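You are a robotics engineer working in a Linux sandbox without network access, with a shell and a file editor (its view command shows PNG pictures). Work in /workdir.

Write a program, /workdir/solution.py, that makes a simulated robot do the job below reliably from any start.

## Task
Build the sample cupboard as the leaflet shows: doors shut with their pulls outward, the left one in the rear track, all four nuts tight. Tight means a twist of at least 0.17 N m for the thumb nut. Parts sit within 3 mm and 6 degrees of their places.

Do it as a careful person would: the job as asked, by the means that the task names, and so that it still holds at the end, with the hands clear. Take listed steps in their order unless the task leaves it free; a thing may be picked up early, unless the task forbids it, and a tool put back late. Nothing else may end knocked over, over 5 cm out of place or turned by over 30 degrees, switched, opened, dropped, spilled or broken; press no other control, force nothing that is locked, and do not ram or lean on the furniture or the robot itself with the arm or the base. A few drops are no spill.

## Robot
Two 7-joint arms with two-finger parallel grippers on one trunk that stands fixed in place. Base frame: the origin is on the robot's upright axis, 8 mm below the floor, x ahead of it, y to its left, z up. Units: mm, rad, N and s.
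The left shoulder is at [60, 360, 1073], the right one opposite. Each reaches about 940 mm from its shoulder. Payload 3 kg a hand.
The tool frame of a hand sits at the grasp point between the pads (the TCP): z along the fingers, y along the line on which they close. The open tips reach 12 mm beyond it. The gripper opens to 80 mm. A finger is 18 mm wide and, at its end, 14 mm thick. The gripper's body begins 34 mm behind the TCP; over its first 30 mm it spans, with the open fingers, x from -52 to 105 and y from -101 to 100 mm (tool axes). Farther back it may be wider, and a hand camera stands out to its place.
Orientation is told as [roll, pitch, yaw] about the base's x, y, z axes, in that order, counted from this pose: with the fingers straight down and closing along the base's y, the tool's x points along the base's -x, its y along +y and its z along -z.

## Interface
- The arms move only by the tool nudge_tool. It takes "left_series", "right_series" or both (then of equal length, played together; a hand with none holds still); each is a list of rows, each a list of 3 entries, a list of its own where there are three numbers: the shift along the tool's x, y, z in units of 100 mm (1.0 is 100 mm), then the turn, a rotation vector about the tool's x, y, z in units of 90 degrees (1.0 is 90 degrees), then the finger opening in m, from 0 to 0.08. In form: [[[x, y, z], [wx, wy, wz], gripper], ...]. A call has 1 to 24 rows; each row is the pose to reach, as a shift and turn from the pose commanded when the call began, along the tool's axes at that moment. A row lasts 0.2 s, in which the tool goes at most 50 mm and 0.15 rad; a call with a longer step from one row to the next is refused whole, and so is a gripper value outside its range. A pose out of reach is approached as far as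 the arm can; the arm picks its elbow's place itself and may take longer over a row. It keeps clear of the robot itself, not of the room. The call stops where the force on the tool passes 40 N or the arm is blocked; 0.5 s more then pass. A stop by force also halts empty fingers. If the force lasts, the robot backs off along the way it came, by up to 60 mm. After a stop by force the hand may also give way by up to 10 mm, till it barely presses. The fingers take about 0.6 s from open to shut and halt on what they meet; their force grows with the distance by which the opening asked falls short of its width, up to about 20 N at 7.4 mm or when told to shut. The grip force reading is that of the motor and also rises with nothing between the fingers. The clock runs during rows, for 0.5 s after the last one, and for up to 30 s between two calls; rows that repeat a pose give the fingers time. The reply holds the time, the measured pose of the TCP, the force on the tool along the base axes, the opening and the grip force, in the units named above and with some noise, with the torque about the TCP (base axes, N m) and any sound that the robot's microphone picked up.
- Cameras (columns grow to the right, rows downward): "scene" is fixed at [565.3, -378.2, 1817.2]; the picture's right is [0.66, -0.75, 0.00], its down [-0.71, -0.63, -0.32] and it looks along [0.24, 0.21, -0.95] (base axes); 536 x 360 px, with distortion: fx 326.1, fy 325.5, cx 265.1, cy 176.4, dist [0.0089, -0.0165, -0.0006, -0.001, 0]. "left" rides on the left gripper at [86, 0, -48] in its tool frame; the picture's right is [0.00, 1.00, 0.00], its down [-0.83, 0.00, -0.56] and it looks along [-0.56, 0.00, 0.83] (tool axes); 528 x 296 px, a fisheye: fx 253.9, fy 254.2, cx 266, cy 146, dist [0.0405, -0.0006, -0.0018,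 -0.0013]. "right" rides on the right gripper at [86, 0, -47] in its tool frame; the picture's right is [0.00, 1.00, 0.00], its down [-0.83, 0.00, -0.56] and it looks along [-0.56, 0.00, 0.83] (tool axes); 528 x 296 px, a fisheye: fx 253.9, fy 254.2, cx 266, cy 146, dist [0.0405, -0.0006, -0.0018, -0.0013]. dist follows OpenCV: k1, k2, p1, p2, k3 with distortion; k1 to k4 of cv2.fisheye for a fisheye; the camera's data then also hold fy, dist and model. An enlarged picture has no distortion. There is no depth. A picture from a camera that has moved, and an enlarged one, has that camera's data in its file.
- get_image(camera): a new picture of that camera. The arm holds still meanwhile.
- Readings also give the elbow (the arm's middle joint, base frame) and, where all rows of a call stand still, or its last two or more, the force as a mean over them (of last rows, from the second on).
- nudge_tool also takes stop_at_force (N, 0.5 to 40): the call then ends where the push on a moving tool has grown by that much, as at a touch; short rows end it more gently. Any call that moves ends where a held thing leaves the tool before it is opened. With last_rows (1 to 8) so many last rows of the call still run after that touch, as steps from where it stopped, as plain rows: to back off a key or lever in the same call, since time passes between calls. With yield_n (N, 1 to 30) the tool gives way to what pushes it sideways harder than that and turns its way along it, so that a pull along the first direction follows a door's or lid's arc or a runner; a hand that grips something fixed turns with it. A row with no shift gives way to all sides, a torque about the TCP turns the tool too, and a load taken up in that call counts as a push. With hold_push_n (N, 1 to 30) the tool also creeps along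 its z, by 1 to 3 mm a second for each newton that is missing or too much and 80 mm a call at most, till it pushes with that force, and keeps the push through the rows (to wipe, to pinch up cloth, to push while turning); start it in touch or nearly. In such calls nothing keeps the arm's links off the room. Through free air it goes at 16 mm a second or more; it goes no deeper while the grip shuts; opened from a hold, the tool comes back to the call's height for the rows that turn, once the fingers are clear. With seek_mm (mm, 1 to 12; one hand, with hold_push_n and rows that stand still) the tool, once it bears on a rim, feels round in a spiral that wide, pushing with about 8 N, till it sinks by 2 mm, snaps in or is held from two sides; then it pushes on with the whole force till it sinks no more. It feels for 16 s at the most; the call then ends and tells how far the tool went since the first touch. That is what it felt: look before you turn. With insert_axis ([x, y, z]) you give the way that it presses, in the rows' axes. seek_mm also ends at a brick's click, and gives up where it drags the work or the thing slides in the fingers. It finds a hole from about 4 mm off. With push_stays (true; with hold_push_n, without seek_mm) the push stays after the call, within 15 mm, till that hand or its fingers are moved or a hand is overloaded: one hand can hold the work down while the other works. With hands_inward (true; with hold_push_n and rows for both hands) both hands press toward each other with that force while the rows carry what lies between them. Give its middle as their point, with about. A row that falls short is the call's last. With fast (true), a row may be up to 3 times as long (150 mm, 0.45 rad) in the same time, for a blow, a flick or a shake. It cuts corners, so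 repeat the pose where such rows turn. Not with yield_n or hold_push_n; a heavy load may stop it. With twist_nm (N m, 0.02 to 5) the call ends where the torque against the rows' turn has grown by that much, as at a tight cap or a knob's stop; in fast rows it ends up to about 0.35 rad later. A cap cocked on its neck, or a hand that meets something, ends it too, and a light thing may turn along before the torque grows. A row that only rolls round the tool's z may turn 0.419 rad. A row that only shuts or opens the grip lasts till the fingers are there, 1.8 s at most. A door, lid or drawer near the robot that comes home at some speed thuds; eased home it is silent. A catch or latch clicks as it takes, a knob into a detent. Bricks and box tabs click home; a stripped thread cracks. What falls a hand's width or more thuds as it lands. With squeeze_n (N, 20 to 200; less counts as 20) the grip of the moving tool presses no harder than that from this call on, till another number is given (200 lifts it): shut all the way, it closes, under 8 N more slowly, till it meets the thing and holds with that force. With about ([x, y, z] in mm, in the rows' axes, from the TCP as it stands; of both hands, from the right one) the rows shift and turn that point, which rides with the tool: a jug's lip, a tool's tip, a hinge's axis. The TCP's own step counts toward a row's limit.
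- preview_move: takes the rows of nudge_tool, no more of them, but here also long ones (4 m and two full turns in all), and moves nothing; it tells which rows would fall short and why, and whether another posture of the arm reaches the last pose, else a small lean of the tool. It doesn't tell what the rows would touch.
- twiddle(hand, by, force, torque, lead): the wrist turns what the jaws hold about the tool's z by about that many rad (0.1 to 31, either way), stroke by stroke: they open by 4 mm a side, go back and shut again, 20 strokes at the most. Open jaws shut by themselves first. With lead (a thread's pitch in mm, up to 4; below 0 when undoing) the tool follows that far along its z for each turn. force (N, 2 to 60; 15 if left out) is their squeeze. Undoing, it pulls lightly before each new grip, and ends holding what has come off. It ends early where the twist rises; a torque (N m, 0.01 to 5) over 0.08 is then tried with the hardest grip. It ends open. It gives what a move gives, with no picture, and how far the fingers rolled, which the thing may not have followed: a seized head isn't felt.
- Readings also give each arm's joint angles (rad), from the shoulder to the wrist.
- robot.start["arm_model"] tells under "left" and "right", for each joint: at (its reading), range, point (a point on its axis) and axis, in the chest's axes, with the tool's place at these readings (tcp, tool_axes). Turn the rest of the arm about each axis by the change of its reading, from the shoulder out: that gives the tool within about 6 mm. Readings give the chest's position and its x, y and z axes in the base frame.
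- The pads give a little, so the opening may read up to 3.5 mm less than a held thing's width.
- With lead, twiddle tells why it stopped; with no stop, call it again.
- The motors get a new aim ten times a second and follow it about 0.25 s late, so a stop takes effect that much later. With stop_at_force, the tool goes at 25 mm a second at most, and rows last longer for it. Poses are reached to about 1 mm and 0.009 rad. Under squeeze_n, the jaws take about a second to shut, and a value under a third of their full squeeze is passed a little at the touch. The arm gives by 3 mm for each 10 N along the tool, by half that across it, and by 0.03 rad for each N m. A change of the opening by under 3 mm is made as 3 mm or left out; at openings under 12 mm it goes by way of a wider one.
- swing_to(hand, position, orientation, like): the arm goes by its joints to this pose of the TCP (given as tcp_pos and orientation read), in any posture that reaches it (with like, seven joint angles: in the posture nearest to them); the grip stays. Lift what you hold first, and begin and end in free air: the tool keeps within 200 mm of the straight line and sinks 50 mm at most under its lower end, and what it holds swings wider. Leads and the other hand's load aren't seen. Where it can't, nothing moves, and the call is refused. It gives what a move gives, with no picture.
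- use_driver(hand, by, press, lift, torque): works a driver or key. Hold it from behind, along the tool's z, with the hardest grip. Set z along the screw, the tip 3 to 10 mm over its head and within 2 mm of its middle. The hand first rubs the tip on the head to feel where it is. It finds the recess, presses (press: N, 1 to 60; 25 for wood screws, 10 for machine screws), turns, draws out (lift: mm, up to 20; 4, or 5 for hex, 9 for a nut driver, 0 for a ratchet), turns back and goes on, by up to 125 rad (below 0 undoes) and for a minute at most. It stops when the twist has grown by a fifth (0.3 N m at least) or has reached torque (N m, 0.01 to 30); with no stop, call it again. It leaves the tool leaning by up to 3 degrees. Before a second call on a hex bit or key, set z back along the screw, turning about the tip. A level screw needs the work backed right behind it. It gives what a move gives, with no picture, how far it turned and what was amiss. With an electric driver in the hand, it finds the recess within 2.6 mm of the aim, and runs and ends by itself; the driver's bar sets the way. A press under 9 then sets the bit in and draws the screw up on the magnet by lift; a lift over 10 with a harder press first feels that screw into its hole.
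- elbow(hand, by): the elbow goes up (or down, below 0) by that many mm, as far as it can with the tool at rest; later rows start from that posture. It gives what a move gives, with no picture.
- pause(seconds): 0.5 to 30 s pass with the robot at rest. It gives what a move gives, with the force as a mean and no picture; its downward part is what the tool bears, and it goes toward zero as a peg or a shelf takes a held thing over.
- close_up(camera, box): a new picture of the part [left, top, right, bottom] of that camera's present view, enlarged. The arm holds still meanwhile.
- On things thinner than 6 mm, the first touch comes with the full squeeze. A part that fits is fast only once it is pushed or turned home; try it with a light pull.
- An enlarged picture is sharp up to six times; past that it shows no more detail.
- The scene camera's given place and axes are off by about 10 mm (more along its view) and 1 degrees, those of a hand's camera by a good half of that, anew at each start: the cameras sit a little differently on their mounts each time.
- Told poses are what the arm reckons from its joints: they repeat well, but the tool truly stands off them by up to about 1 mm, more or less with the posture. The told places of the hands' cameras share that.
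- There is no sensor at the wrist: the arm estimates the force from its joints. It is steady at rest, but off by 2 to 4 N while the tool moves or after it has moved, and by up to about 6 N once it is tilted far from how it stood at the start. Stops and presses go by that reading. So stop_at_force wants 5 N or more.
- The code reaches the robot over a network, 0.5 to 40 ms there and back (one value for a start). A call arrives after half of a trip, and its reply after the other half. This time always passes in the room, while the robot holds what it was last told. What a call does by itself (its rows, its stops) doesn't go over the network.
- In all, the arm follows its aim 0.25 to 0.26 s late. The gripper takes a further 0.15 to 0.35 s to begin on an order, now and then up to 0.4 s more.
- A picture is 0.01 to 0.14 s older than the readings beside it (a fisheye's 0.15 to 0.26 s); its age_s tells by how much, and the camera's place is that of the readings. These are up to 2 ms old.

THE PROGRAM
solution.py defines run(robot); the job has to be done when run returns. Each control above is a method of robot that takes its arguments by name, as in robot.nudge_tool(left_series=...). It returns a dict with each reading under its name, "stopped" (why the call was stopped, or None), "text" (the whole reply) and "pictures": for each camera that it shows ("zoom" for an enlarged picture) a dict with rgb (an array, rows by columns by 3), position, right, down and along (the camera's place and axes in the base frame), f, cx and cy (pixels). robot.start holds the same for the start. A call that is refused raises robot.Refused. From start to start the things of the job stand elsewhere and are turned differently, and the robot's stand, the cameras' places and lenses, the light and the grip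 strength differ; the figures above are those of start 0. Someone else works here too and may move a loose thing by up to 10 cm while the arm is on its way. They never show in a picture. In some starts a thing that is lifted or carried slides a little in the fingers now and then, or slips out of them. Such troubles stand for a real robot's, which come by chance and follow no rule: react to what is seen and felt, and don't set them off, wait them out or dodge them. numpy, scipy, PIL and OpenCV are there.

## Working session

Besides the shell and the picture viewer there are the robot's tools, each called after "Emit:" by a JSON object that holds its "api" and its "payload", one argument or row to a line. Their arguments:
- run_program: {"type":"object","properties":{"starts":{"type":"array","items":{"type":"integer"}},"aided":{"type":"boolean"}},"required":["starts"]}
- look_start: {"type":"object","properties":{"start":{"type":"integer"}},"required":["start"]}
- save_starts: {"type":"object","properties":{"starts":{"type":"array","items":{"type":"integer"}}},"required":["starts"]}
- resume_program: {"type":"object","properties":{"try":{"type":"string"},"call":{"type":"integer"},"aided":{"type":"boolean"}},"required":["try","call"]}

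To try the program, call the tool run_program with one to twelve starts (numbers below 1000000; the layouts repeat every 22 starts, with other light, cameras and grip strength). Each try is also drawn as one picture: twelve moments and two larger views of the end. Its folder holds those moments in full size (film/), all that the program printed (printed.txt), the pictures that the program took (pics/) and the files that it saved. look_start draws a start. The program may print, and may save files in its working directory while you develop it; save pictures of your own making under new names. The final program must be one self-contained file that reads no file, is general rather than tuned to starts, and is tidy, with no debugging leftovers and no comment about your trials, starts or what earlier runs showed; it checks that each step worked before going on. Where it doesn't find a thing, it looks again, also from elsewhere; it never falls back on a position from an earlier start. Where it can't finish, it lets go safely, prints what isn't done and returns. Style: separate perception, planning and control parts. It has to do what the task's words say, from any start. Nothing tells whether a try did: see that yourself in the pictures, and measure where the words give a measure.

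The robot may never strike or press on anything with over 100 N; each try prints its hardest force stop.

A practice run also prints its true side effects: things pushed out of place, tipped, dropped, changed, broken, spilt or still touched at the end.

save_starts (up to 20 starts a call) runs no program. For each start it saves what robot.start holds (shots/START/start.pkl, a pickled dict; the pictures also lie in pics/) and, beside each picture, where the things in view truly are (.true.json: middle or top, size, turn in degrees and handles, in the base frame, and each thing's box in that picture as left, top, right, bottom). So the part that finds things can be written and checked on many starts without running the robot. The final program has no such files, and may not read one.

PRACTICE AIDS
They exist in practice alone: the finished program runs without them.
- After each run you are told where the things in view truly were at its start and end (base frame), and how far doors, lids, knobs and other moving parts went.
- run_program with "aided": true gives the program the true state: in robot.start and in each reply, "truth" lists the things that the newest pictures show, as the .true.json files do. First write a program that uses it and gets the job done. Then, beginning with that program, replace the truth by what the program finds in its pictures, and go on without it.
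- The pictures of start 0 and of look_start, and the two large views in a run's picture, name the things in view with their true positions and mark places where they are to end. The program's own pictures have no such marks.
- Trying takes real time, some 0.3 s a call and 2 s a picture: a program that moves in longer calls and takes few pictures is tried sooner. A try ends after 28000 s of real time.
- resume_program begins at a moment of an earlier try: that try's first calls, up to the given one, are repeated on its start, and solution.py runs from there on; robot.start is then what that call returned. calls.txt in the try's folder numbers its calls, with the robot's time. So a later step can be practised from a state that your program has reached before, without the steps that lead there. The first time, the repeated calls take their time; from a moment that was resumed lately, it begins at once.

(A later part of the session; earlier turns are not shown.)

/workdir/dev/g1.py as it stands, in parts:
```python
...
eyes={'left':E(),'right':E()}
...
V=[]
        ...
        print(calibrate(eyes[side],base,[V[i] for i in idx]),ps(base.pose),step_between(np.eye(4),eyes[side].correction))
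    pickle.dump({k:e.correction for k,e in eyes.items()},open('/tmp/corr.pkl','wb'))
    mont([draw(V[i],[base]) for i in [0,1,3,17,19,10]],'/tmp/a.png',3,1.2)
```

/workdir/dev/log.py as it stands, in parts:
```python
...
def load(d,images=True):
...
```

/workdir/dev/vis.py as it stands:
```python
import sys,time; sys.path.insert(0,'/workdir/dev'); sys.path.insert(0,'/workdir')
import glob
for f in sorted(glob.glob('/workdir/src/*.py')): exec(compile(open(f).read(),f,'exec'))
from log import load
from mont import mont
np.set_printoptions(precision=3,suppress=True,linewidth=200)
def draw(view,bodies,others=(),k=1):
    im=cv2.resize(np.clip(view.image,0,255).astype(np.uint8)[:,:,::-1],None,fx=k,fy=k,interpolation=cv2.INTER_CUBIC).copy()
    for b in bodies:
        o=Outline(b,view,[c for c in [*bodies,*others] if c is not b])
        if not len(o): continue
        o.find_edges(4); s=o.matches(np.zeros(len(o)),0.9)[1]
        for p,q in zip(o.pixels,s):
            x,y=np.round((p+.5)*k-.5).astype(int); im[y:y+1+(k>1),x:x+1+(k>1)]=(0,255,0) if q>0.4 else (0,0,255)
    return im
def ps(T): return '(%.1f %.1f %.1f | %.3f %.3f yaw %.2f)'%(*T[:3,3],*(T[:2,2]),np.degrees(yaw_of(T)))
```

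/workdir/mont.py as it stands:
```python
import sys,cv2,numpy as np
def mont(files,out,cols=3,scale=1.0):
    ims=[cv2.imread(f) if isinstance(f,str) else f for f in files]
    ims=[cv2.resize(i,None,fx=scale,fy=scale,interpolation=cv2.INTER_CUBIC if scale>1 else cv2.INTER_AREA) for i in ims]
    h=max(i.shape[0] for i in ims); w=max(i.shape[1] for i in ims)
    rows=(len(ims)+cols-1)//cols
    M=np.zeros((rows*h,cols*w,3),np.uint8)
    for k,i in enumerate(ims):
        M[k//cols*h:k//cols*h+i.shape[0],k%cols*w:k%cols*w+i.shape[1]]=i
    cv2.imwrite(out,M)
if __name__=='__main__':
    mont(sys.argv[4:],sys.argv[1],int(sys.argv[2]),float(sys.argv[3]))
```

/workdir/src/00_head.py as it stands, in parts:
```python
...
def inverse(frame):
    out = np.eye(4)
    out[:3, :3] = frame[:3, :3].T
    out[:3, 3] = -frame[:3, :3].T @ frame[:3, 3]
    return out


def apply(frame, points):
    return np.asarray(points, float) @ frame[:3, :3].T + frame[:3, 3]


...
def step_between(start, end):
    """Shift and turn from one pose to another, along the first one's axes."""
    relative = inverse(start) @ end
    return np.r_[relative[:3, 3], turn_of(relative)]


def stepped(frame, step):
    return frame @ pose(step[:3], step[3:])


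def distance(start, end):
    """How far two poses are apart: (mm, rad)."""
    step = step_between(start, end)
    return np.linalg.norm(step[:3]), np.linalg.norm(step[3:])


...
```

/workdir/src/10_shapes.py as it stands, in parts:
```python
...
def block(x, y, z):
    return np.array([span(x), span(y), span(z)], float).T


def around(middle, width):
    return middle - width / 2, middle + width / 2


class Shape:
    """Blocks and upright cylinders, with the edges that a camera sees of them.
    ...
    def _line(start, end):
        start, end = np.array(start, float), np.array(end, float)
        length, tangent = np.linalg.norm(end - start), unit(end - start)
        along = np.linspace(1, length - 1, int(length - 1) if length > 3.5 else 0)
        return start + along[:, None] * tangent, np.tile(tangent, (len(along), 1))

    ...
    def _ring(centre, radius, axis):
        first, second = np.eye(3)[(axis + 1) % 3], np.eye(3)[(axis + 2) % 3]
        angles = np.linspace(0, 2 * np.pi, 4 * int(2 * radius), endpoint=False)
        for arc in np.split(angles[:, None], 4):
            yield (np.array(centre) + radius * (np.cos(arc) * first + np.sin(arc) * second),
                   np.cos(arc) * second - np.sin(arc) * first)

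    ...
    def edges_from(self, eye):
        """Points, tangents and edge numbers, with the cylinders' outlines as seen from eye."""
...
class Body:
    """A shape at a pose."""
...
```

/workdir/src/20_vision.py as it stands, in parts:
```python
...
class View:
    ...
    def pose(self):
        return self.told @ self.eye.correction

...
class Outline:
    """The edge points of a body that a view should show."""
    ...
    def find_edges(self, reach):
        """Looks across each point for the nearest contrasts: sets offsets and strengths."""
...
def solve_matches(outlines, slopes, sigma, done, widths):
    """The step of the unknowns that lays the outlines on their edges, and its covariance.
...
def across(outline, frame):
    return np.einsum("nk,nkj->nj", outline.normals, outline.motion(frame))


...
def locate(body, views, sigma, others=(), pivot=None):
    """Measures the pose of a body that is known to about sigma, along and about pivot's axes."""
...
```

View /tmp/a.png

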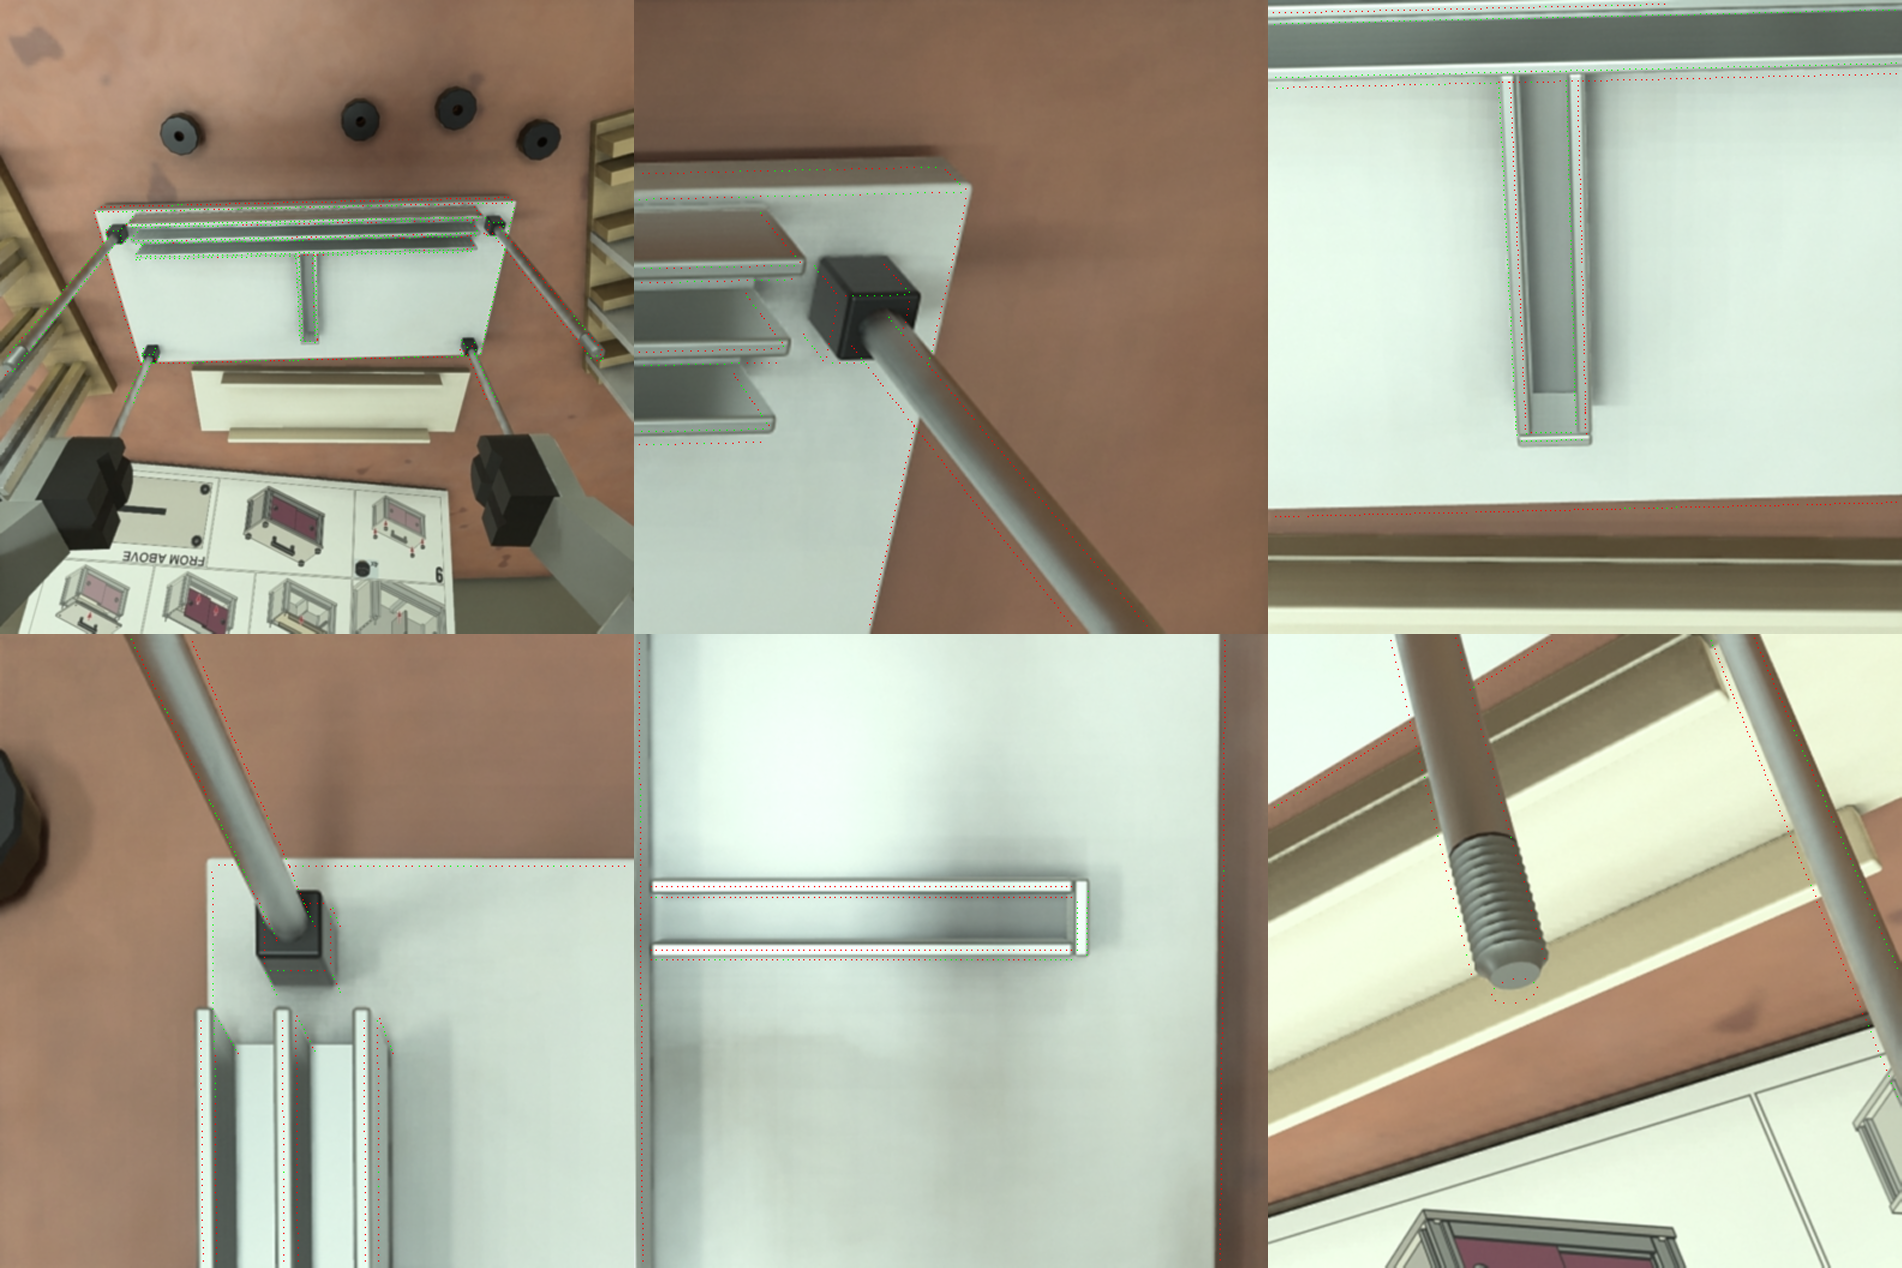

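```bash
cd /workdir; cat > dev/g2.py <<'EOF'
__name__='x'
exec(open('/workdir/dev/g1.py').read())
import os
for k,c in pickle.load(open('/tmp/corr.pkl','rb')).items(): eyes[k].correction=c
P=dict(F=15.,bt=12.,rx=135.,ry=55.,sw=10.,sh=12.,tl=242.,t1=-67.,t2=-55.,t3=-43.,tw=2.,th=20.,cx=6.,ce=40.,ch=12.,cw=2.,rr=3.,tr=1.8,
 ps=5.,pb=5.6,pc=8.,pw=13.,pt=8.,wall=1.2,ll=60.,l0=62.,l1=70.,px=-44.,pz=63.,p0=9.,p1=12.,st=6.,sl=200.,si=36.,so=40.,
 tt=10.,hl=110.,hw=14.,h0=34.,h1=48.,hx=46.,hp=12.,hr=4.5,hox=135.,hoy=55.,r1=-68.,r2=-42.,rl=242.,nr=12.2,nh=3.2,n0=4.,kl=250.,kw=218.,kh=33.,ki=5.,ko=15.,dl=250.,dw=50.,bw=252.,bh=129.,iw=92.,ih=129.,vw=78.,vh=68.,ow=128.,oh=126.)
if os.path.exists('/tmp/P.pkl'): P.update(pickle.load(open('/tmp/P.pkl','rb')))
for a in sys.argv[1:]:
    k,v=a.split('='); P[k]=float(v)
def mk(name,P):
    globals().update({'_'+k:v for k,v in P.items()}); F=_F
    def fl(w,h,n,blocks=(),rings=()):
        pitch=(w-_wall)/n; lines=[]; y=_pt/2-_wall
        for k in range(n):
            l,r=around((k-(n-1)/2)*pitch,pitch-_wall); m=[(l,-y,h),(r,-y,h),(r,y,h),(l,y,h)]; lines+=list(zip(m,m[1:]+m[:1]))
        return Shape(name,[block(w,_pt,(0,h)),*blocks],rings=rings,lines=lines)
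    RP=[(x*_rx,y*_ry) for x in SIGNS for y in SIGNS]
    if name=='base': return Shape(name,[block(300,140,(F-_bt,F))]+[block(around(x,_sw),around(y,_sw),(F,F+_sh)) for x,y in RP]+[block(_tl,around(y,_tw),(F,F+_th)) for y in (_t1,_t2,_t3)]+[block(around(_cx*s,_cw),(_t3,_ce),(F,F+_ch)) for s in SIGNS]+[block(2*_cx+_cw,(_ce,_ce+_cw),(F,F+_ch))],rods=[(x,y,_rr,F+12,167.5) for x,y in RP],rings=[((x,y,169),_tr,2) for x,y in RP])
    if name=='post': return Shape(name,[block((_ps*a,_pw*a),(_ps*b,_pw*b),(0,130)) for a in SIGNS for b in SIGNS]+[block((_pb*s,_pc*s),2*_pc,(0,130)) for s in SIGNS]+[block(2*_pc,(_pb*s,_pc*s),(0,130)) for s in SIGNS])
    if name=='back': return fl(_bw,_bh,15)
    if name=='side': return fl(_iw,_ih,5,[block(_ll,(-16,-_pt/2),(_l0,_l1))])
    if name=='div': return fl(_vw,_vh,5)
    if name=='door': return fl(_ow,_oh,8,rings=[((_px,(_pt/2+.1)*s,_pz),r,1) for s in SIGNS for r in (_p0,_p1)])
    if name=='shelf': return Shape(name,[block(258,80,(0,_st))]+[block(_sl,(_si*s,_so*s),(_st,24)) for s in SIGNS])
    if name=='top': return Shape(name,[block(300,140,(0,_tt)),block(_hl,_hw,(_h0,_h1))]+[block(around(_hx*s,_hp),_hp,(_tt,_h0)) for s in SIGNS]+[block(_rl,around(y,2),(-6,0)) for y in (_r1,_r2)],rings=[((x*_hox,y*_hoy,z),_hr,2) for x in SIGNS for y in SIGNS for z in (0,_tt)])
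    if name=='nut': return Shape(name,rods=[(0,0,_nr,_n0,16)],rings=[((0,0,16),_nr,2),((0,0,16),_nh,2),((0,0,_n0),_nr,2)])
    if name=='rack': return Shape(name,[block(_kl,_kw,(0,9))]+[block(_kl,(y+_ki*s,y+_ko*s),(9,_kh)) for y in RACK_SLOTS for s in SIGNS])
    if name=='stand': return Shape(name,[block(_dw,_dl,(0,12))])
d=np.radians
items=[('base',at(627,83,742,d(-77.2)))]+[('post',at(x,y,754,d(-71))) for x,y in [(585,-166),(642,-146),(699,-126),(755,-107)]]+[('back',at(592,455,751,d(-62))),('side',at(515,323,751,d(-62))@at(y=6)),('side',at(570,352,751,d(-62))@at(y=6)),('door',at(453,451,751,d(-62))),('door',at(508,480,751,d(-62))),('div',at(442,340,751,d(-62))),('shelf',at(753,129,742,d(-80))),('top',at(711,-289,754,d(-173)))]+[('nut',at(x,y,742)) for x,y in [(485,212),(477,150),(496,92)]]+[('rack',at(510,411,742,d(-62))),('stand',at(670,-136,742,d(-71)))]
B=[Body(mk(n,P),T) for n,T in items]
held=[(Body(mk('top',P),at(560,-119,1202,d(-173))),[69,70,71,72]),(Body(mk('top',P),at(559,-117,1202,d(-83))),[73,74,75,76])]
views={b:list(range(68)) for b in B}
for b,i in held: B.append(b); views[b]=i
st=[];k=-1
for i,v in enumerate(V):
    if i==0 or distance(V[i-1].told,v.told)[0]>3: k+=1
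    st.append(k)
NS=k+1
if os.path.exists('/tmp/S.pkl'):
    a,b_,c,e,SD=pickle.load(open('/tmp/S.pkl','rb'))
    for b,T in zip(B,a): b.pose=T
    for v,T,cc in zip(V,b_,c): v.told=T; v.centre=cc
    for k in eyes: eyes[k].correction=e[k]
else:
    SD=np.zeros(NS*6)
    for b in B:
        f=locate(b,[V[i] for i in views[b] if V[i].focal<700],(2,2,2,.01,.01,.015),[c for c in B[:-2] if c is not b and b in B[:-2]]); b.pose=f.pose; print(b.shape.name,ps(f.pose),f.score)
keys=list(P); N=len(keys)+6*len(B)+6*NS+12+2
oB=len(keys);oS=oB+6*len(B);oE=oS+6*NS
for it,(reach,ws) in enumerate([(12,[6,5,4,3,2]),(8,[3,2,1.5,1]),(5,[1.5,1,.8])]):
    rows=[]
    for bi,b in enumerate(B):
        pert={}
        for j,k in enumerate(keys):
            s=mk(b.shape.name,{**P,k:P[k]+1e-5})
            if len(s.edges[0])!=len(b.shape.edges[0]): s=mk(b.shape.name,{**P,k:P[k]-1e-5}); e=-1e-5
            else: e=1e-5
            if np.abs(s.edges[0]-b.shape.edges[0]).max()>0 or (len(s.rods) and np.abs(s.rods-b.shape.rods).max()>0): pert[j]=(s,e)
        for i in views[b]:
            v=V[i]; o=Outline(b,v,[c for c in B[:-2] if c is not b and b in B[:-2]],6)
            if not len(o): continue
            o.find_edges(reach); eye=apply(inverse(b.pose),v.pose[:3,3]); P0=b.shape.edges_from(eye)[0]
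            idx=cKDTree(apply(b.pose,P0)).query(o.points)[1]
            J=np.zeros((len(o),N),np.float32); a=across(o,b.pose); J[:,oB+6*bi:oB+6*bi+6]=a
            for j,(s,e) in pert.items():
                Q=s.edges_from(eye)[0]
                if len(Q)==len(P0): J[:,j]=((Q[idx]-P0[idx])/e*a[:,:3]).sum(1)
            c=-across(o,v.pose); J[:,oS+6*st[i]:oS+6*st[i]+6]=c; e0=oE+6*(v.side=='right'); J[:,e0:e0+6]=c; J[:,-2:]=o.normals
            rows.append((o,J))
    sig=np.r_[np.full(len(keys),1.5),np.tile([2,2,2,.01,.01,.02],len(B)),np.tile([.3,.3,.3,.0007,.0007,.0007],NS),np.tile([3,3,3,.005,.005,.005],2),.5,.5]
    done=np.zeros(N); done[oS:oE]=SD
    step,cov=solve_matches([r[0] for r in rows],[r[1] for r in rows],sig,done,ws)
    for j,k in enumerate(keys): P[k]+=step[j]
    for bi,b in enumerate(B): b.pose=stepped(b.pose,step[oB+6*bi:][:6]); b.shape=mk(b.shape.name,P)
    for i,v in enumerate(V): v.told=stepped(v.told,step[oS+6*st[i]:][:6]); v.centre=v.centre+step[-2:]
    SD=SD+step[oS:oE]
    for k,e0 in (('left',oE),('right',oE+6)): eyes[k].correction=stepped(eyes[k].correction,step[e0:e0+6])
    print('centre step',step[-2:])
print({k:round(float(v),2) for k,v in P.items()})
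for b in B: print(b.shape.name,ps(b.pose))
print('station sd',SD.reshape(-1,6).std(0)*[1,1,1,1e3,1e3,1e3],[step_between(np.eye(4),e.correction) for e in eyes.values()])
pickle.dump(P,open('/tmp/P.pkl','wb')); pickle.dump(([b.pose for b in B],[v.told for v in V],[v.centre for v in V],{k:e.correction for k,e in eyes.items()},SD),open('/tmp/S.pkl','wb'))
mont([draw(V[i],B[:-2]) for i in [1,3,31,35,41,57]],'/tmp/a.png',3,1.2)
EOF
time python3 dev/g2.py; time python3 dev/g2.py
```

```text
base (627.3 82.2 742.9 | 0.001 0.000 yaw -77.22) 0.7530853409827148
post (585.5 -167.1 754.2 | 0.002 0.004 yaw -70.66) 0.7637200758848927
post (642.4 -147.5 754.5 | 0.000 0.006 yaw -71.11) 0.7728938896116588
post (699.1 -127.6 754.3 | -0.000 0.005 yaw -70.86) 0.7718531841001289
post (755.8 -107.4 753.8 | -0.001 -0.001 yaw -70.74) 0.8094042043997204
back (592.3 454.5 750.8 | -0.004 -0.002 yaw -61.74) 0.8258370270123898
side (520.5 325.2 750.3 | -0.002 -0.001 yaw -61.62) 0.8031566308751504
side (575.2 354.4 750.2 | -0.002 -0.000 yaw -61.66) 0.8002870638669254
door (453.5 449.5 750.9 | -0.004 0.005 yaw -61.54) 0.7963511541984333
door (508.2 478.7 750.5 | -0.005 0.006 yaw -61.75) 0.7868769093791368
div (442.0 339.8 750.5 | 0.001 0.000 yaw -61.44) 0.8511478005868007
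shelf (754.3 128.2 742.2 | -0.007 -0.002 yaw -79.23) 0.590178538257433
top (712.1 -290.5 755.8 | -0.000 0.004 yaw -173.15) 0.7170720905898662
nut (484.8 212.3 741.4 | 0.002 -0.030 yaw 0.01) 0.6908552135938941
nut (477.6 150.2 741.0 | -0.011 -0.041 yaw 0.00) 0.7359484283253886
nut (496.6 91.5 741.1 | -0.009 -0.046 yaw -0.01) 0.7613242310579684
rack (509.6 410.4 739.5 | 0.003 -0.003 yaw -61.66) 0.7398458097780916
stand (676.0 -137.0 740.0 | 0.012 -0.013 yaw -70.98) 0.6179055257030183
top (560.4 -117.7 1203.9 | 0.008 0.003 yaw -173.31) 0.7319236180424031
top (559.3 -116.6 1203.8 | 0.002 0.008 yaw -83.40) 0.7627467911732826
base (627.3 82.2 742.9 | 0.001 0.000 yaw -77.22) 0.7530853409827148
post (585.5 -167.1 754.2 | 0.002 0.004 yaw -70.66) 0.7637200758848927
post (642.4 -147.5 754.5 | 0.000 0.006 yaw -71.11) 0.7728938896116588
post (699.1 -127.6 754.3 | -0.000 0.005 yaw -70.86) 0.7718531841001289
post (755.8 -107.4 753.8 | -0.001 -0.001 yaw -70.74) 0.8094042043997204
back (592.3 454.5 750.8 | -0.004 -0.002 yaw -61.74) 0.8258370270123898
side (520.5 325.2 750.3 | -0.002 -0.001 yaw -61.62) 0.8031566308751504
side (575.2 354.4 750.2 | -0.002 -0.000 yaw -61.66) 0.8002870638669254
door (453.5 449.5 750.9 | -0.004 0.005 yaw -61.54) 0.7963511541984333
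door (508.2 478.7 750.5 | -0.005 0.006 yaw -61.75) 0.7868769093791368
div (442.0 339.8 750.5 | 0.001 0.000 yaw -61.44) 0.8511478005868007
shelf (754.3 128.2 742.2 | -0.007 -0.002 yaw -79.23) 0.590178538257433
top (712.1 -290.5 755.8 | -0.000 0.004 yaw -173.15) 0.7170720905898662
nut (484.8 212.3 741.4 | 0.002 -0.030 yaw 0.01) 0.6908552135938941
nut (477.6 150.2 741.0 | -0.011 -0.041 yaw 0.00) 0.7359484283253886
nut (496.6 91.5 741.1 | -0.009 -0.046 yaw -0.01) 0.7613242310579684
rack (509.6 410.4 739.5 | 0.003 -0.003 yaw -61.66) 0.7398458097780916
stand (676.0 -137.0 740.0 | 0.012 -0.013 yaw -70.98) 0.6179055257030183
top (560.4 -117.7 1203.9 | 0.008 0.003 yaw -173.31) 0.7319236180424031
top (559.3 -116.6 1203.8 | 0.002 0.008 yaw -83.40) 0.7627467911732826Traceback (most recent call last):
  File "/workdir/dev/g2.py", line 60, in <module>
    if np.abs(s.edges[0]-b.shape.edges[0]).max()>0 or (len(s.rods) and np.abs(s.rods-b.shape.rods).max()>0): pert[j]=(s,e)
              ~~~~~~~~~~^~~~~~~~~~~~~~~~~
ValueError: operands could not be broadcast together with shapes (4206,3) (4207,3) 

real	0m10.738s
user	0m10.235s
sys	0m0.708s
Traceback (most recent call last):
  File "/workdir/dev/g2.py", line 60, in <module>
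    if np.abs(s.edges[0]-b.shape.edges[0]).max()>0 or (len(s.rods) and np.abs(s.rods-b.shape.rods).max()>0): pert[j]=(s,e)
              ~~~~~~~~~~^~~~~~~~~~~~~~~~~
ValueError: operands could not be broadcast together with shapes (4206,3) (4207,3) 

real	0m10.407s
user	0m10.258s
sys	0m0.380s
```

View /tmp/a.png

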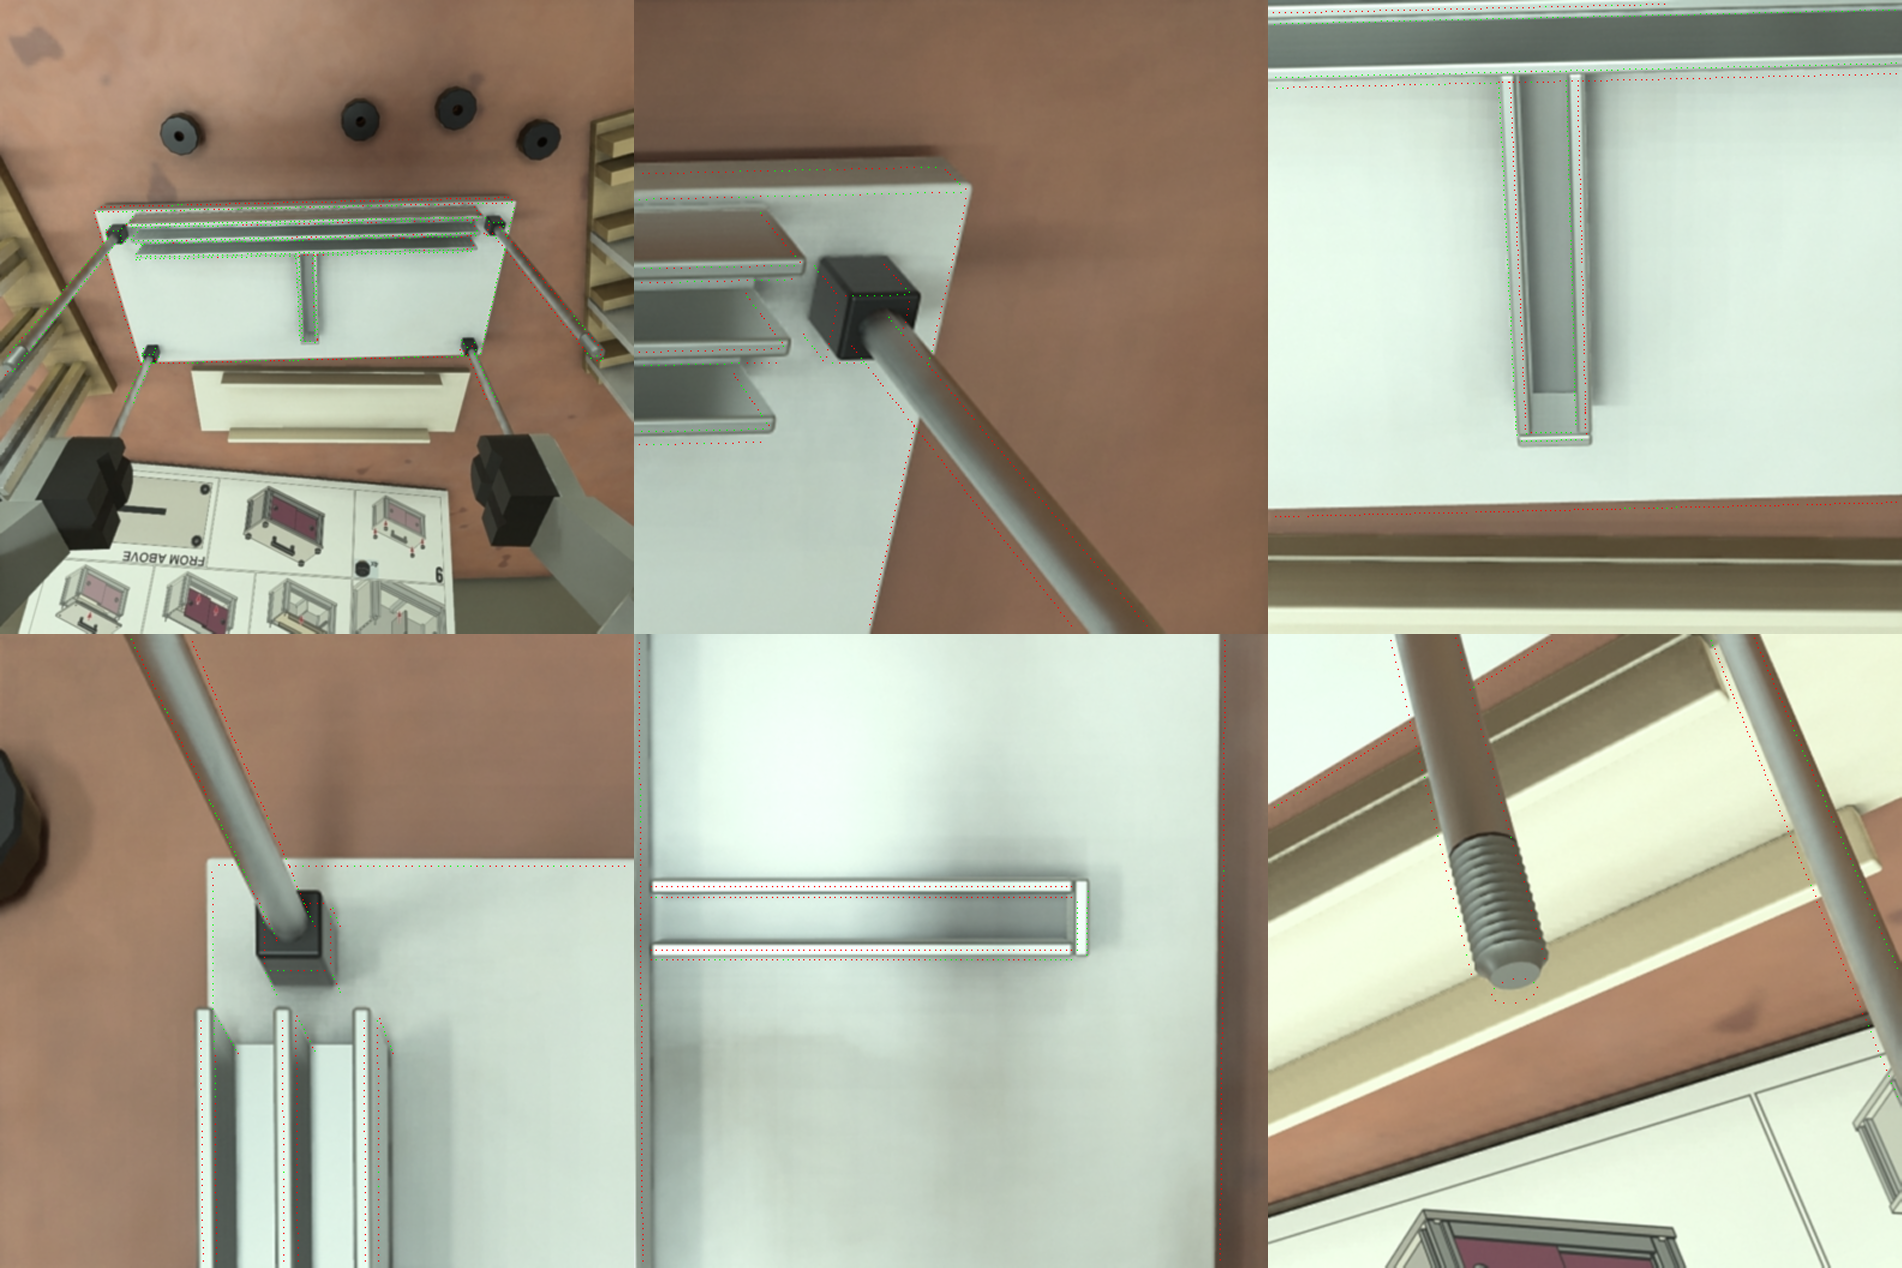

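```bash
cd /workdir; sed -i 's/int(length - 1) if/int(length - 0.9) if/; s/4 \* int(2 \* radius)/4 * int(2 * radius + 0.1)/' src/10_shapes.py; python3 dev/g2.py tt=12 h0=34 | tail -28 | head -4;  python3 dev/g2.py; python3 mont.py /tmp/a.png 1 0.85 /tmp/a.png
```

```text
base (627.3 82.2 742.9 | 0.001 0.000 yaw -77.22) 0.7530853409827148
post (585.5 -167.1 754.2 | 0.002 0.004 yaw -70.66) 0.7637200758848927
post (642.4 -147.5 754.5 | 0.000 0.006 yaw -71.11) 0.7728938896116588
post (699.1 -127.6 754.3 | -0.000 0.005 yaw -70.86) 0.7718531841001289
base (627.3 82.2 742.9 | 0.001 0.000 yaw -77.22) 0.7530853409827148
post (585.5 -167.1 754.2 | 0.002 0.004 yaw -70.66) 0.7637200758848927
post (642.4 -147.5 754.5 | 0.000 0.006 yaw -71.11) 0.7728938896116588
post (699.1 -127.6 754.3 | -0.000 0.005 yaw -70.86) 0.7718531841001289
post (755.8 -107.4 753.8 | -0.001 -0.001 yaw -70.74) 0.8094042043997204
back (592.3 454.5 750.8 | -0.004 -0.002 yaw -61.74) 0.8258370270123898
side (520.5 325.1 750.3 | -0.002 -0.001 yaw -61.61) 0.7991259349304904
side (575.2 354.4 750.2 | -0.002 -0.000 yaw -61.64) 0.7986378866036733
door (453.5 449.5 750.9 | -0.004 0.005 yaw -61.54) 0.7963511541984333
door (508.2 478.7 750.5 | -0.005 0.006 yaw -61.75) 0.7868769093791368
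div (442.0 339.8 750.5 | 0.001 0.000 yaw -61.44) 0.8511478005868007
shelf (754.3 128.2 742.2 | -0.007 -0.002 yaw -79.23) 0.590178538257433
top (712.1 -290.5 755.8 | -0.000 0.004 yaw -173.15) 0.7170720905898662
nut (484.8 212.3 741.4 | 0.002 -0.030 yaw 0.01) 0.6908552135938941
nut (477.6 150.2 741.0 | -0.011 -0.041 yaw 0.00) 0.7359484283253886
nut (496.6 91.5 741.1 | -0.009 -0.046 yaw -0.01) 0.7613242310579684
rack (509.6 410.3 739.5 | 0.003 -0.003 yaw -61.66) 0.7391663451049713
stand (676.0 -137.0 740.0 | 0.012 -0.013 yaw -70.98) 0.6179055257030183
top (560.4 -117.7 1203.9 | 0.008 0.003 yaw -173.31) 0.7319236180424031
top (559.3 -116.6 1203.8 | 0.002 0.008 yaw -83.40) 0.7627467911732826Traceback (most recent call last):
  File "/workdir/dev/g2.py", line 60, in <module>
    if np.abs(s.edges[0]-b.shape.edges[0]).max()>0 or (len(s.rods) and np.abs(s.rods-b.shape.rods).max()>0): pert[j]=(s,e)
              ~~~~~~~~~~^~~~~~~~~~~~~~~~~
ValueError: operands could not be broadcast together with shapes (4206,3) (4207,3) 
Traceback (most recent call last):
  File "/workdir/dev/g2.py", line 60, in <module>
    if np.abs(s.edges[0]-b.shape.edges[0]).max()>0 or (len(s.rods) and np.abs(s.rods-b.shape.rods).max()>0): pert[j]=(s,e)
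              ~~~~~~~~~~^~~~~~~~~~~~~~~~~
ValueError: operands could not be broadcast together with shapes (4206,3) (4207,3) 
```

View /tmp/a.png

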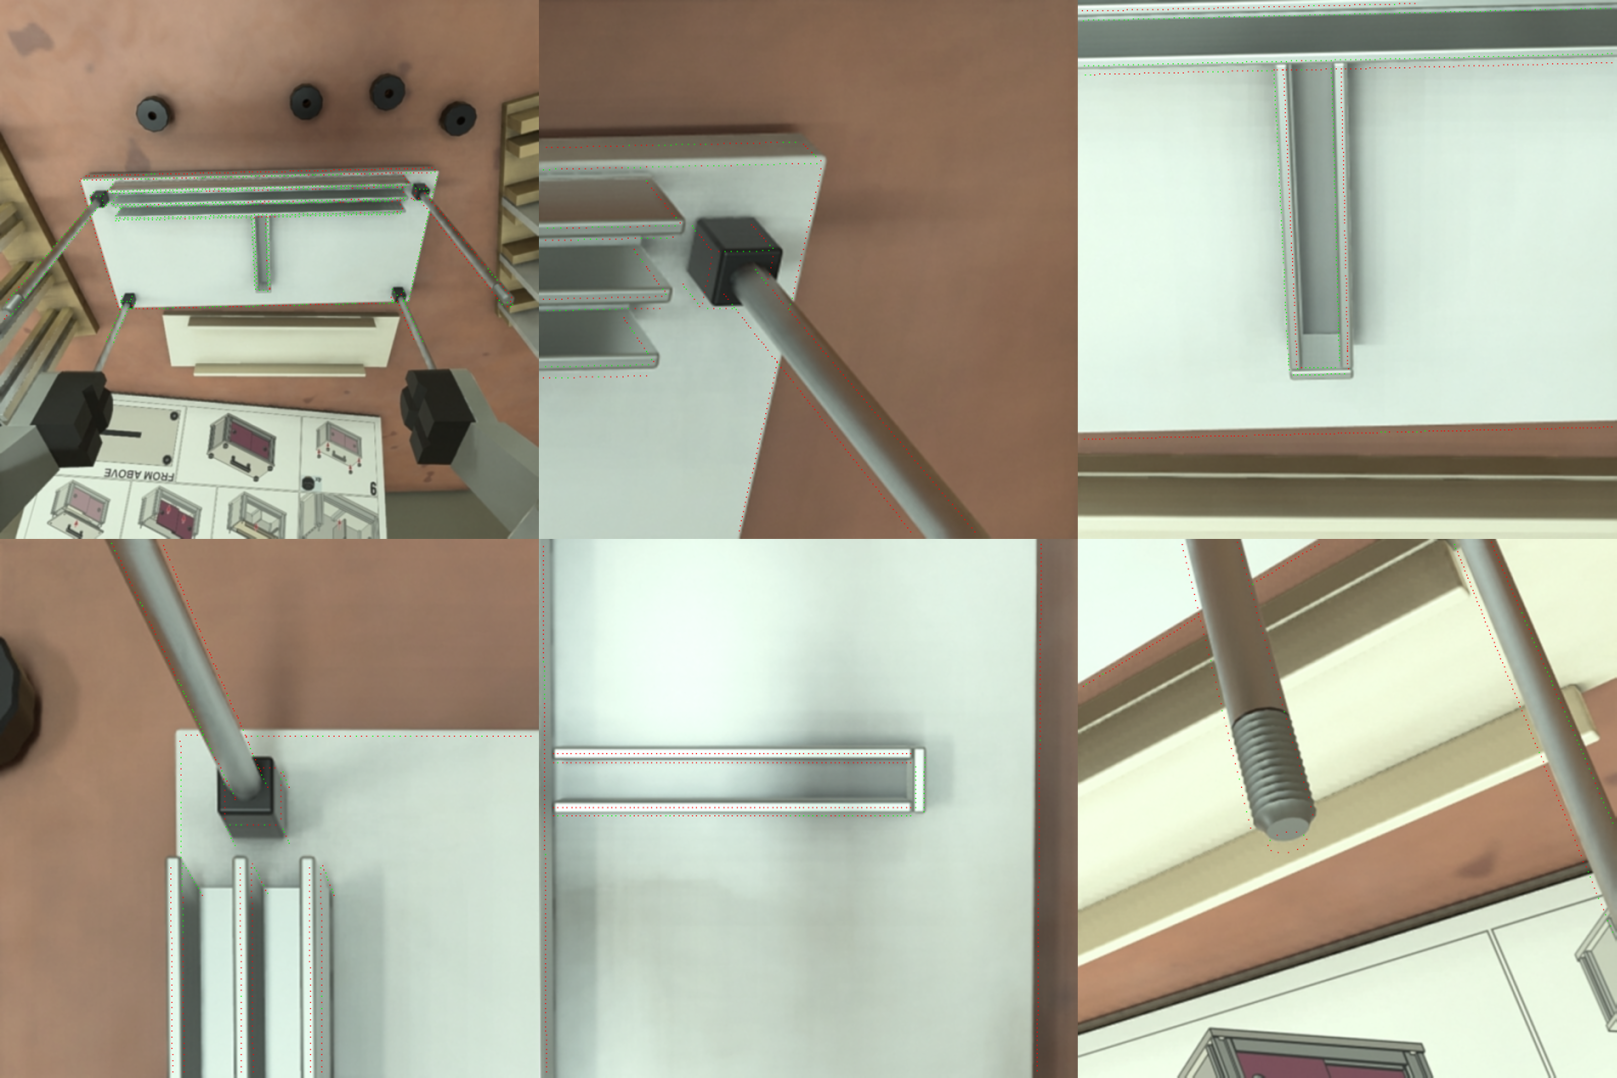

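```bash
cd /workdir; sed -i 's/^def mk(name,P):/P={k:v+np.random.uniform(0.002,0.01) for k,v in P.items()}\ndef mk(name,P):/' dev/g2.py; python3 dev/g2.py tt=12 h0=34 | tail -25 | head -4;  python3 dev/g2.py && python3 mont.py /tmp/a.png 1 0.85 /tmp/a.png
```

```text
centre step [0.191 0.149]
centre step [0.011 0.035]
centre step [ 0.002 -0.008]
{'F': 15.21, 'bt': 11.08, 'rx': 135.19, 'ry': 55.06, 'sw': 9.66, 'sh': 14.15, 'tl': 242.11, 't1': -66.71, 't2': -55.13, 't3': -43.54, 'tw': 1.94, 'th': 20.05, 'cx': 5.99, 'ce': 40.5, 'ch': 14.98, 'cw': 1.9, 'rr': 2.95, 'tr': 2.01, 'ps': 4.7, 'pb': 5.5, 'pc': 7.97, 'pw': 12.8, 'pt': 8.04, 'wall': 1.27, 'll': 59.82, 'l0': 61.66, 'l1': 68.66, 'px': -42.15, 'pz': 64.33, 'p0': 8.39, 'p1': 8.39, 'st': 7.91, 'sl': 200.7, 'si': 38.77, 'so': 38.82, 'tt': 10.06, 'hl': 110.58, 'hw': 13.11, 'h0': 33.41, 'h1': 45.17, 'hx': 45.84, 'hp': 11.35, 'hr': 4.07, 'hox': 135.15, 'hoy': 55.08, 'r1': -68.21, 'r2': -41.56, 'rl': 236.52, 'nr': 11.8, 'nh': 3.02, 'n0': 0.43, 'kl': 249.89, 'kw': 215.59, 'kh': 30.97, 'ki': 4.96, 'ko': 14.68, 'dl': 239.79, 'dw': 47.55, 'bw': 252.48, 'bh': 130.04, 'iw': 92.48, 'ih': 129.7, 'vw': 78.1, 'vh': 68.14, 'ow': 128.04, 'oh': 127.49}
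centre step [0.04  0.021]
centre step [-0.045 -0.004]Traceback (most recent call last):
  File "/workdir/dev/g2.py", line 77, in <module>
    for bi,b in enumerate(B): b.pose=stepped(b.pose,step[oB+6*bi:][:6]); b.shape=mk(b.shape.name,P)
                                                                                 ~~^^^^^^^^^^^^^^^^
  File "/workdir/dev/g2.py", line 26, in mk
    if name=='shelf': return Shape(name,[block(258,80,(0,_st))]+[block(_sl,(_si*s,_so*s),(_st,24)) for s in SIGNS])
                             ~~~~~^^^^^^^^^^^^^^^^^^^^^^^^^^^^^^^^^^^^^^^^^^^^^^^^^^^^^^^^^^^^^^^^^^^^^^^^^^^^^^^^^
  File "/workdir/src/10_shapes.py", line 41, in __init__
    self.edges = self._joined(self.pieces)
                 ~~~~~~~~~~~~^^^^^^^^^^^^^
  File "/workdir/src/10_shapes.py", line 46, in _joined
    return (np.concatenate([p for p, _ in pieces]), np.concatenate([t for _, t in pieces]),
            ~~~~~~~~~~~~~~^^^^^^^^^^^^^^^^^^^^^^^^
ValueError: need at least one array to concatenate
```

```bash
cd /workdir; sed -i 's/\[(12,\[6,5,4,3,2\]),(8,\[3,2,1.5,1\]),(5,\[1.5,1,.8\])\]/[(8,[2.5,2,1.5,1]),(6,[1.5,1.5,1,1]),(5,[1,.8,.8])]/' dev/g2.py; sed -i 's/\[1,3,31,35,41,57\]/[1,20,31,35,41,57]/' dev/g2.py; python3 dev/g2.py st=8 si=35 so=40 p0=8.5 p1=11 n0=4 nr=12.2 bh=129 ih=129 oh=126 h0=34 h1=48 && python3 mont.py /tmp/a.png 1 0.85 /tmp/a.png
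```

```text
centre step [ 0.005 -0.017]
centre step [-0.005 -0.01 ]
centre step [-0.002  0.01 ]
{'F': 15.22, 'bt': 11.07, 'rx': 135.18, 'ry': 55.06, 'sw': 9.72, 'sh': 14.0, 'tl': 242.12, 't1': -66.71, 't2': -55.13, 't3': -43.54, 'tw': 1.94, 'th': 20.07, 'cx': 5.99, 'ce': 40.5, 'ch': 14.98, 'cw': 1.91, 'rr': 2.95, 'tr': 2.01, 'ps': 4.69, 'pb': 5.5, 'pc': 7.97, 'pw': 12.8, 'pt': 8.05, 'wall': 1.28, 'll': 59.82, 'l0': 61.81, 'l1': 68.8, 'px': -42.13, 'pz': 64.71, 'p0': 8.39, 'p1': 11.48, 'st': 8.22, 'sl': 199.59, 'si': 34.23, 'so': 38.9, 'tt': 9.95, 'hl': 110.5, 'hw': 12.73, 'h0': 33.11, 'h1': 45.59, 'hx': 45.83, 'hp': 11.36, 'hr': 4.07, 'hox': 135.14, 'hoy': 55.05, 'r1': -68.79, 'r2': -41.77, 'rl': 236.03, 'nr': 11.79, 'nh': 3.03, 'n0': 1.71, 'kl': 249.95, 'kw': 216.35, 'kh': 31.06, 'ki': 4.96, 'ko': 14.68, 'dl': 239.83, 'dw': 47.52, 'bw': 252.51, 'bh': 130.14, 'iw': 92.5, 'ih': 129.84, 'vw': 78.1, 'vh': 68.11, 'ow': 128.05, 'oh': 127.85}
base (627.4 82.1 742.1 | -0.001 0.002 yaw -77.30)
post (585.5 -166.6 754.1 | -0.000 0.002 yaw -70.95)
post (642.3 -147.0 754.1 | -0.000 0.002 yaw -71.06)
post (699.0 -127.3 754.0 | -0.001 0.002 yaw -70.97)
post (755.7 -107.6 753.9 | -0.001 0.001 yaw -71.08)
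back (592.1 454.4 750.0 | -0.001 0.001 yaw -61.79)
side (520.6 325.3 750.3 | -0.002 0.000 yaw -61.83)
side (575.2 354.4 750.1 | -0.001 0.001 yaw -61.76)
door (453.5 450.5 748.7 | -0.001 0.000 yaw -61.82)
door (508.1 479.7 748.6 | -0.000 0.001 yaw -61.83)
div (442.3 340.0 750.7 | -0.002 0.001 yaw -61.83)
shelf (753.5 128.1 741.3 | -0.003 0.001 yaw -79.51)
top (711.8 -289.9 756.4 | -0.001 0.003 yaw -173.20)
nut (484.9 212.6 741.6 | 0.003 -0.052 yaw 0.00)
nut (477.7 150.1 741.5 | -0.022 -0.025 yaw -0.04)
nut (496.6 91.4 741.5 | -0.005 -0.032 yaw 0.00)
rack (510.1 410.3 741.1 | -0.000 -0.001 yaw -61.80)
stand (670.7 -137.1 741.8 | -0.001 0.003 yaw -70.86)
top (560.5 -118.1 1203.9 | 0.007 0.006 yaw -173.30)
top (559.5 -117.6 1204.0 | 0.001 0.013 yaw -83.32)
station sd [0.252 0.292 0.282 0.819 0.425 0.538] [array([  3.265,   5.818, -10.565,  -0.003,   0.01 ,   0.003]), array([ 2.034, -2.777, -5.112, -0.016, -0.008, -0.002])]
```

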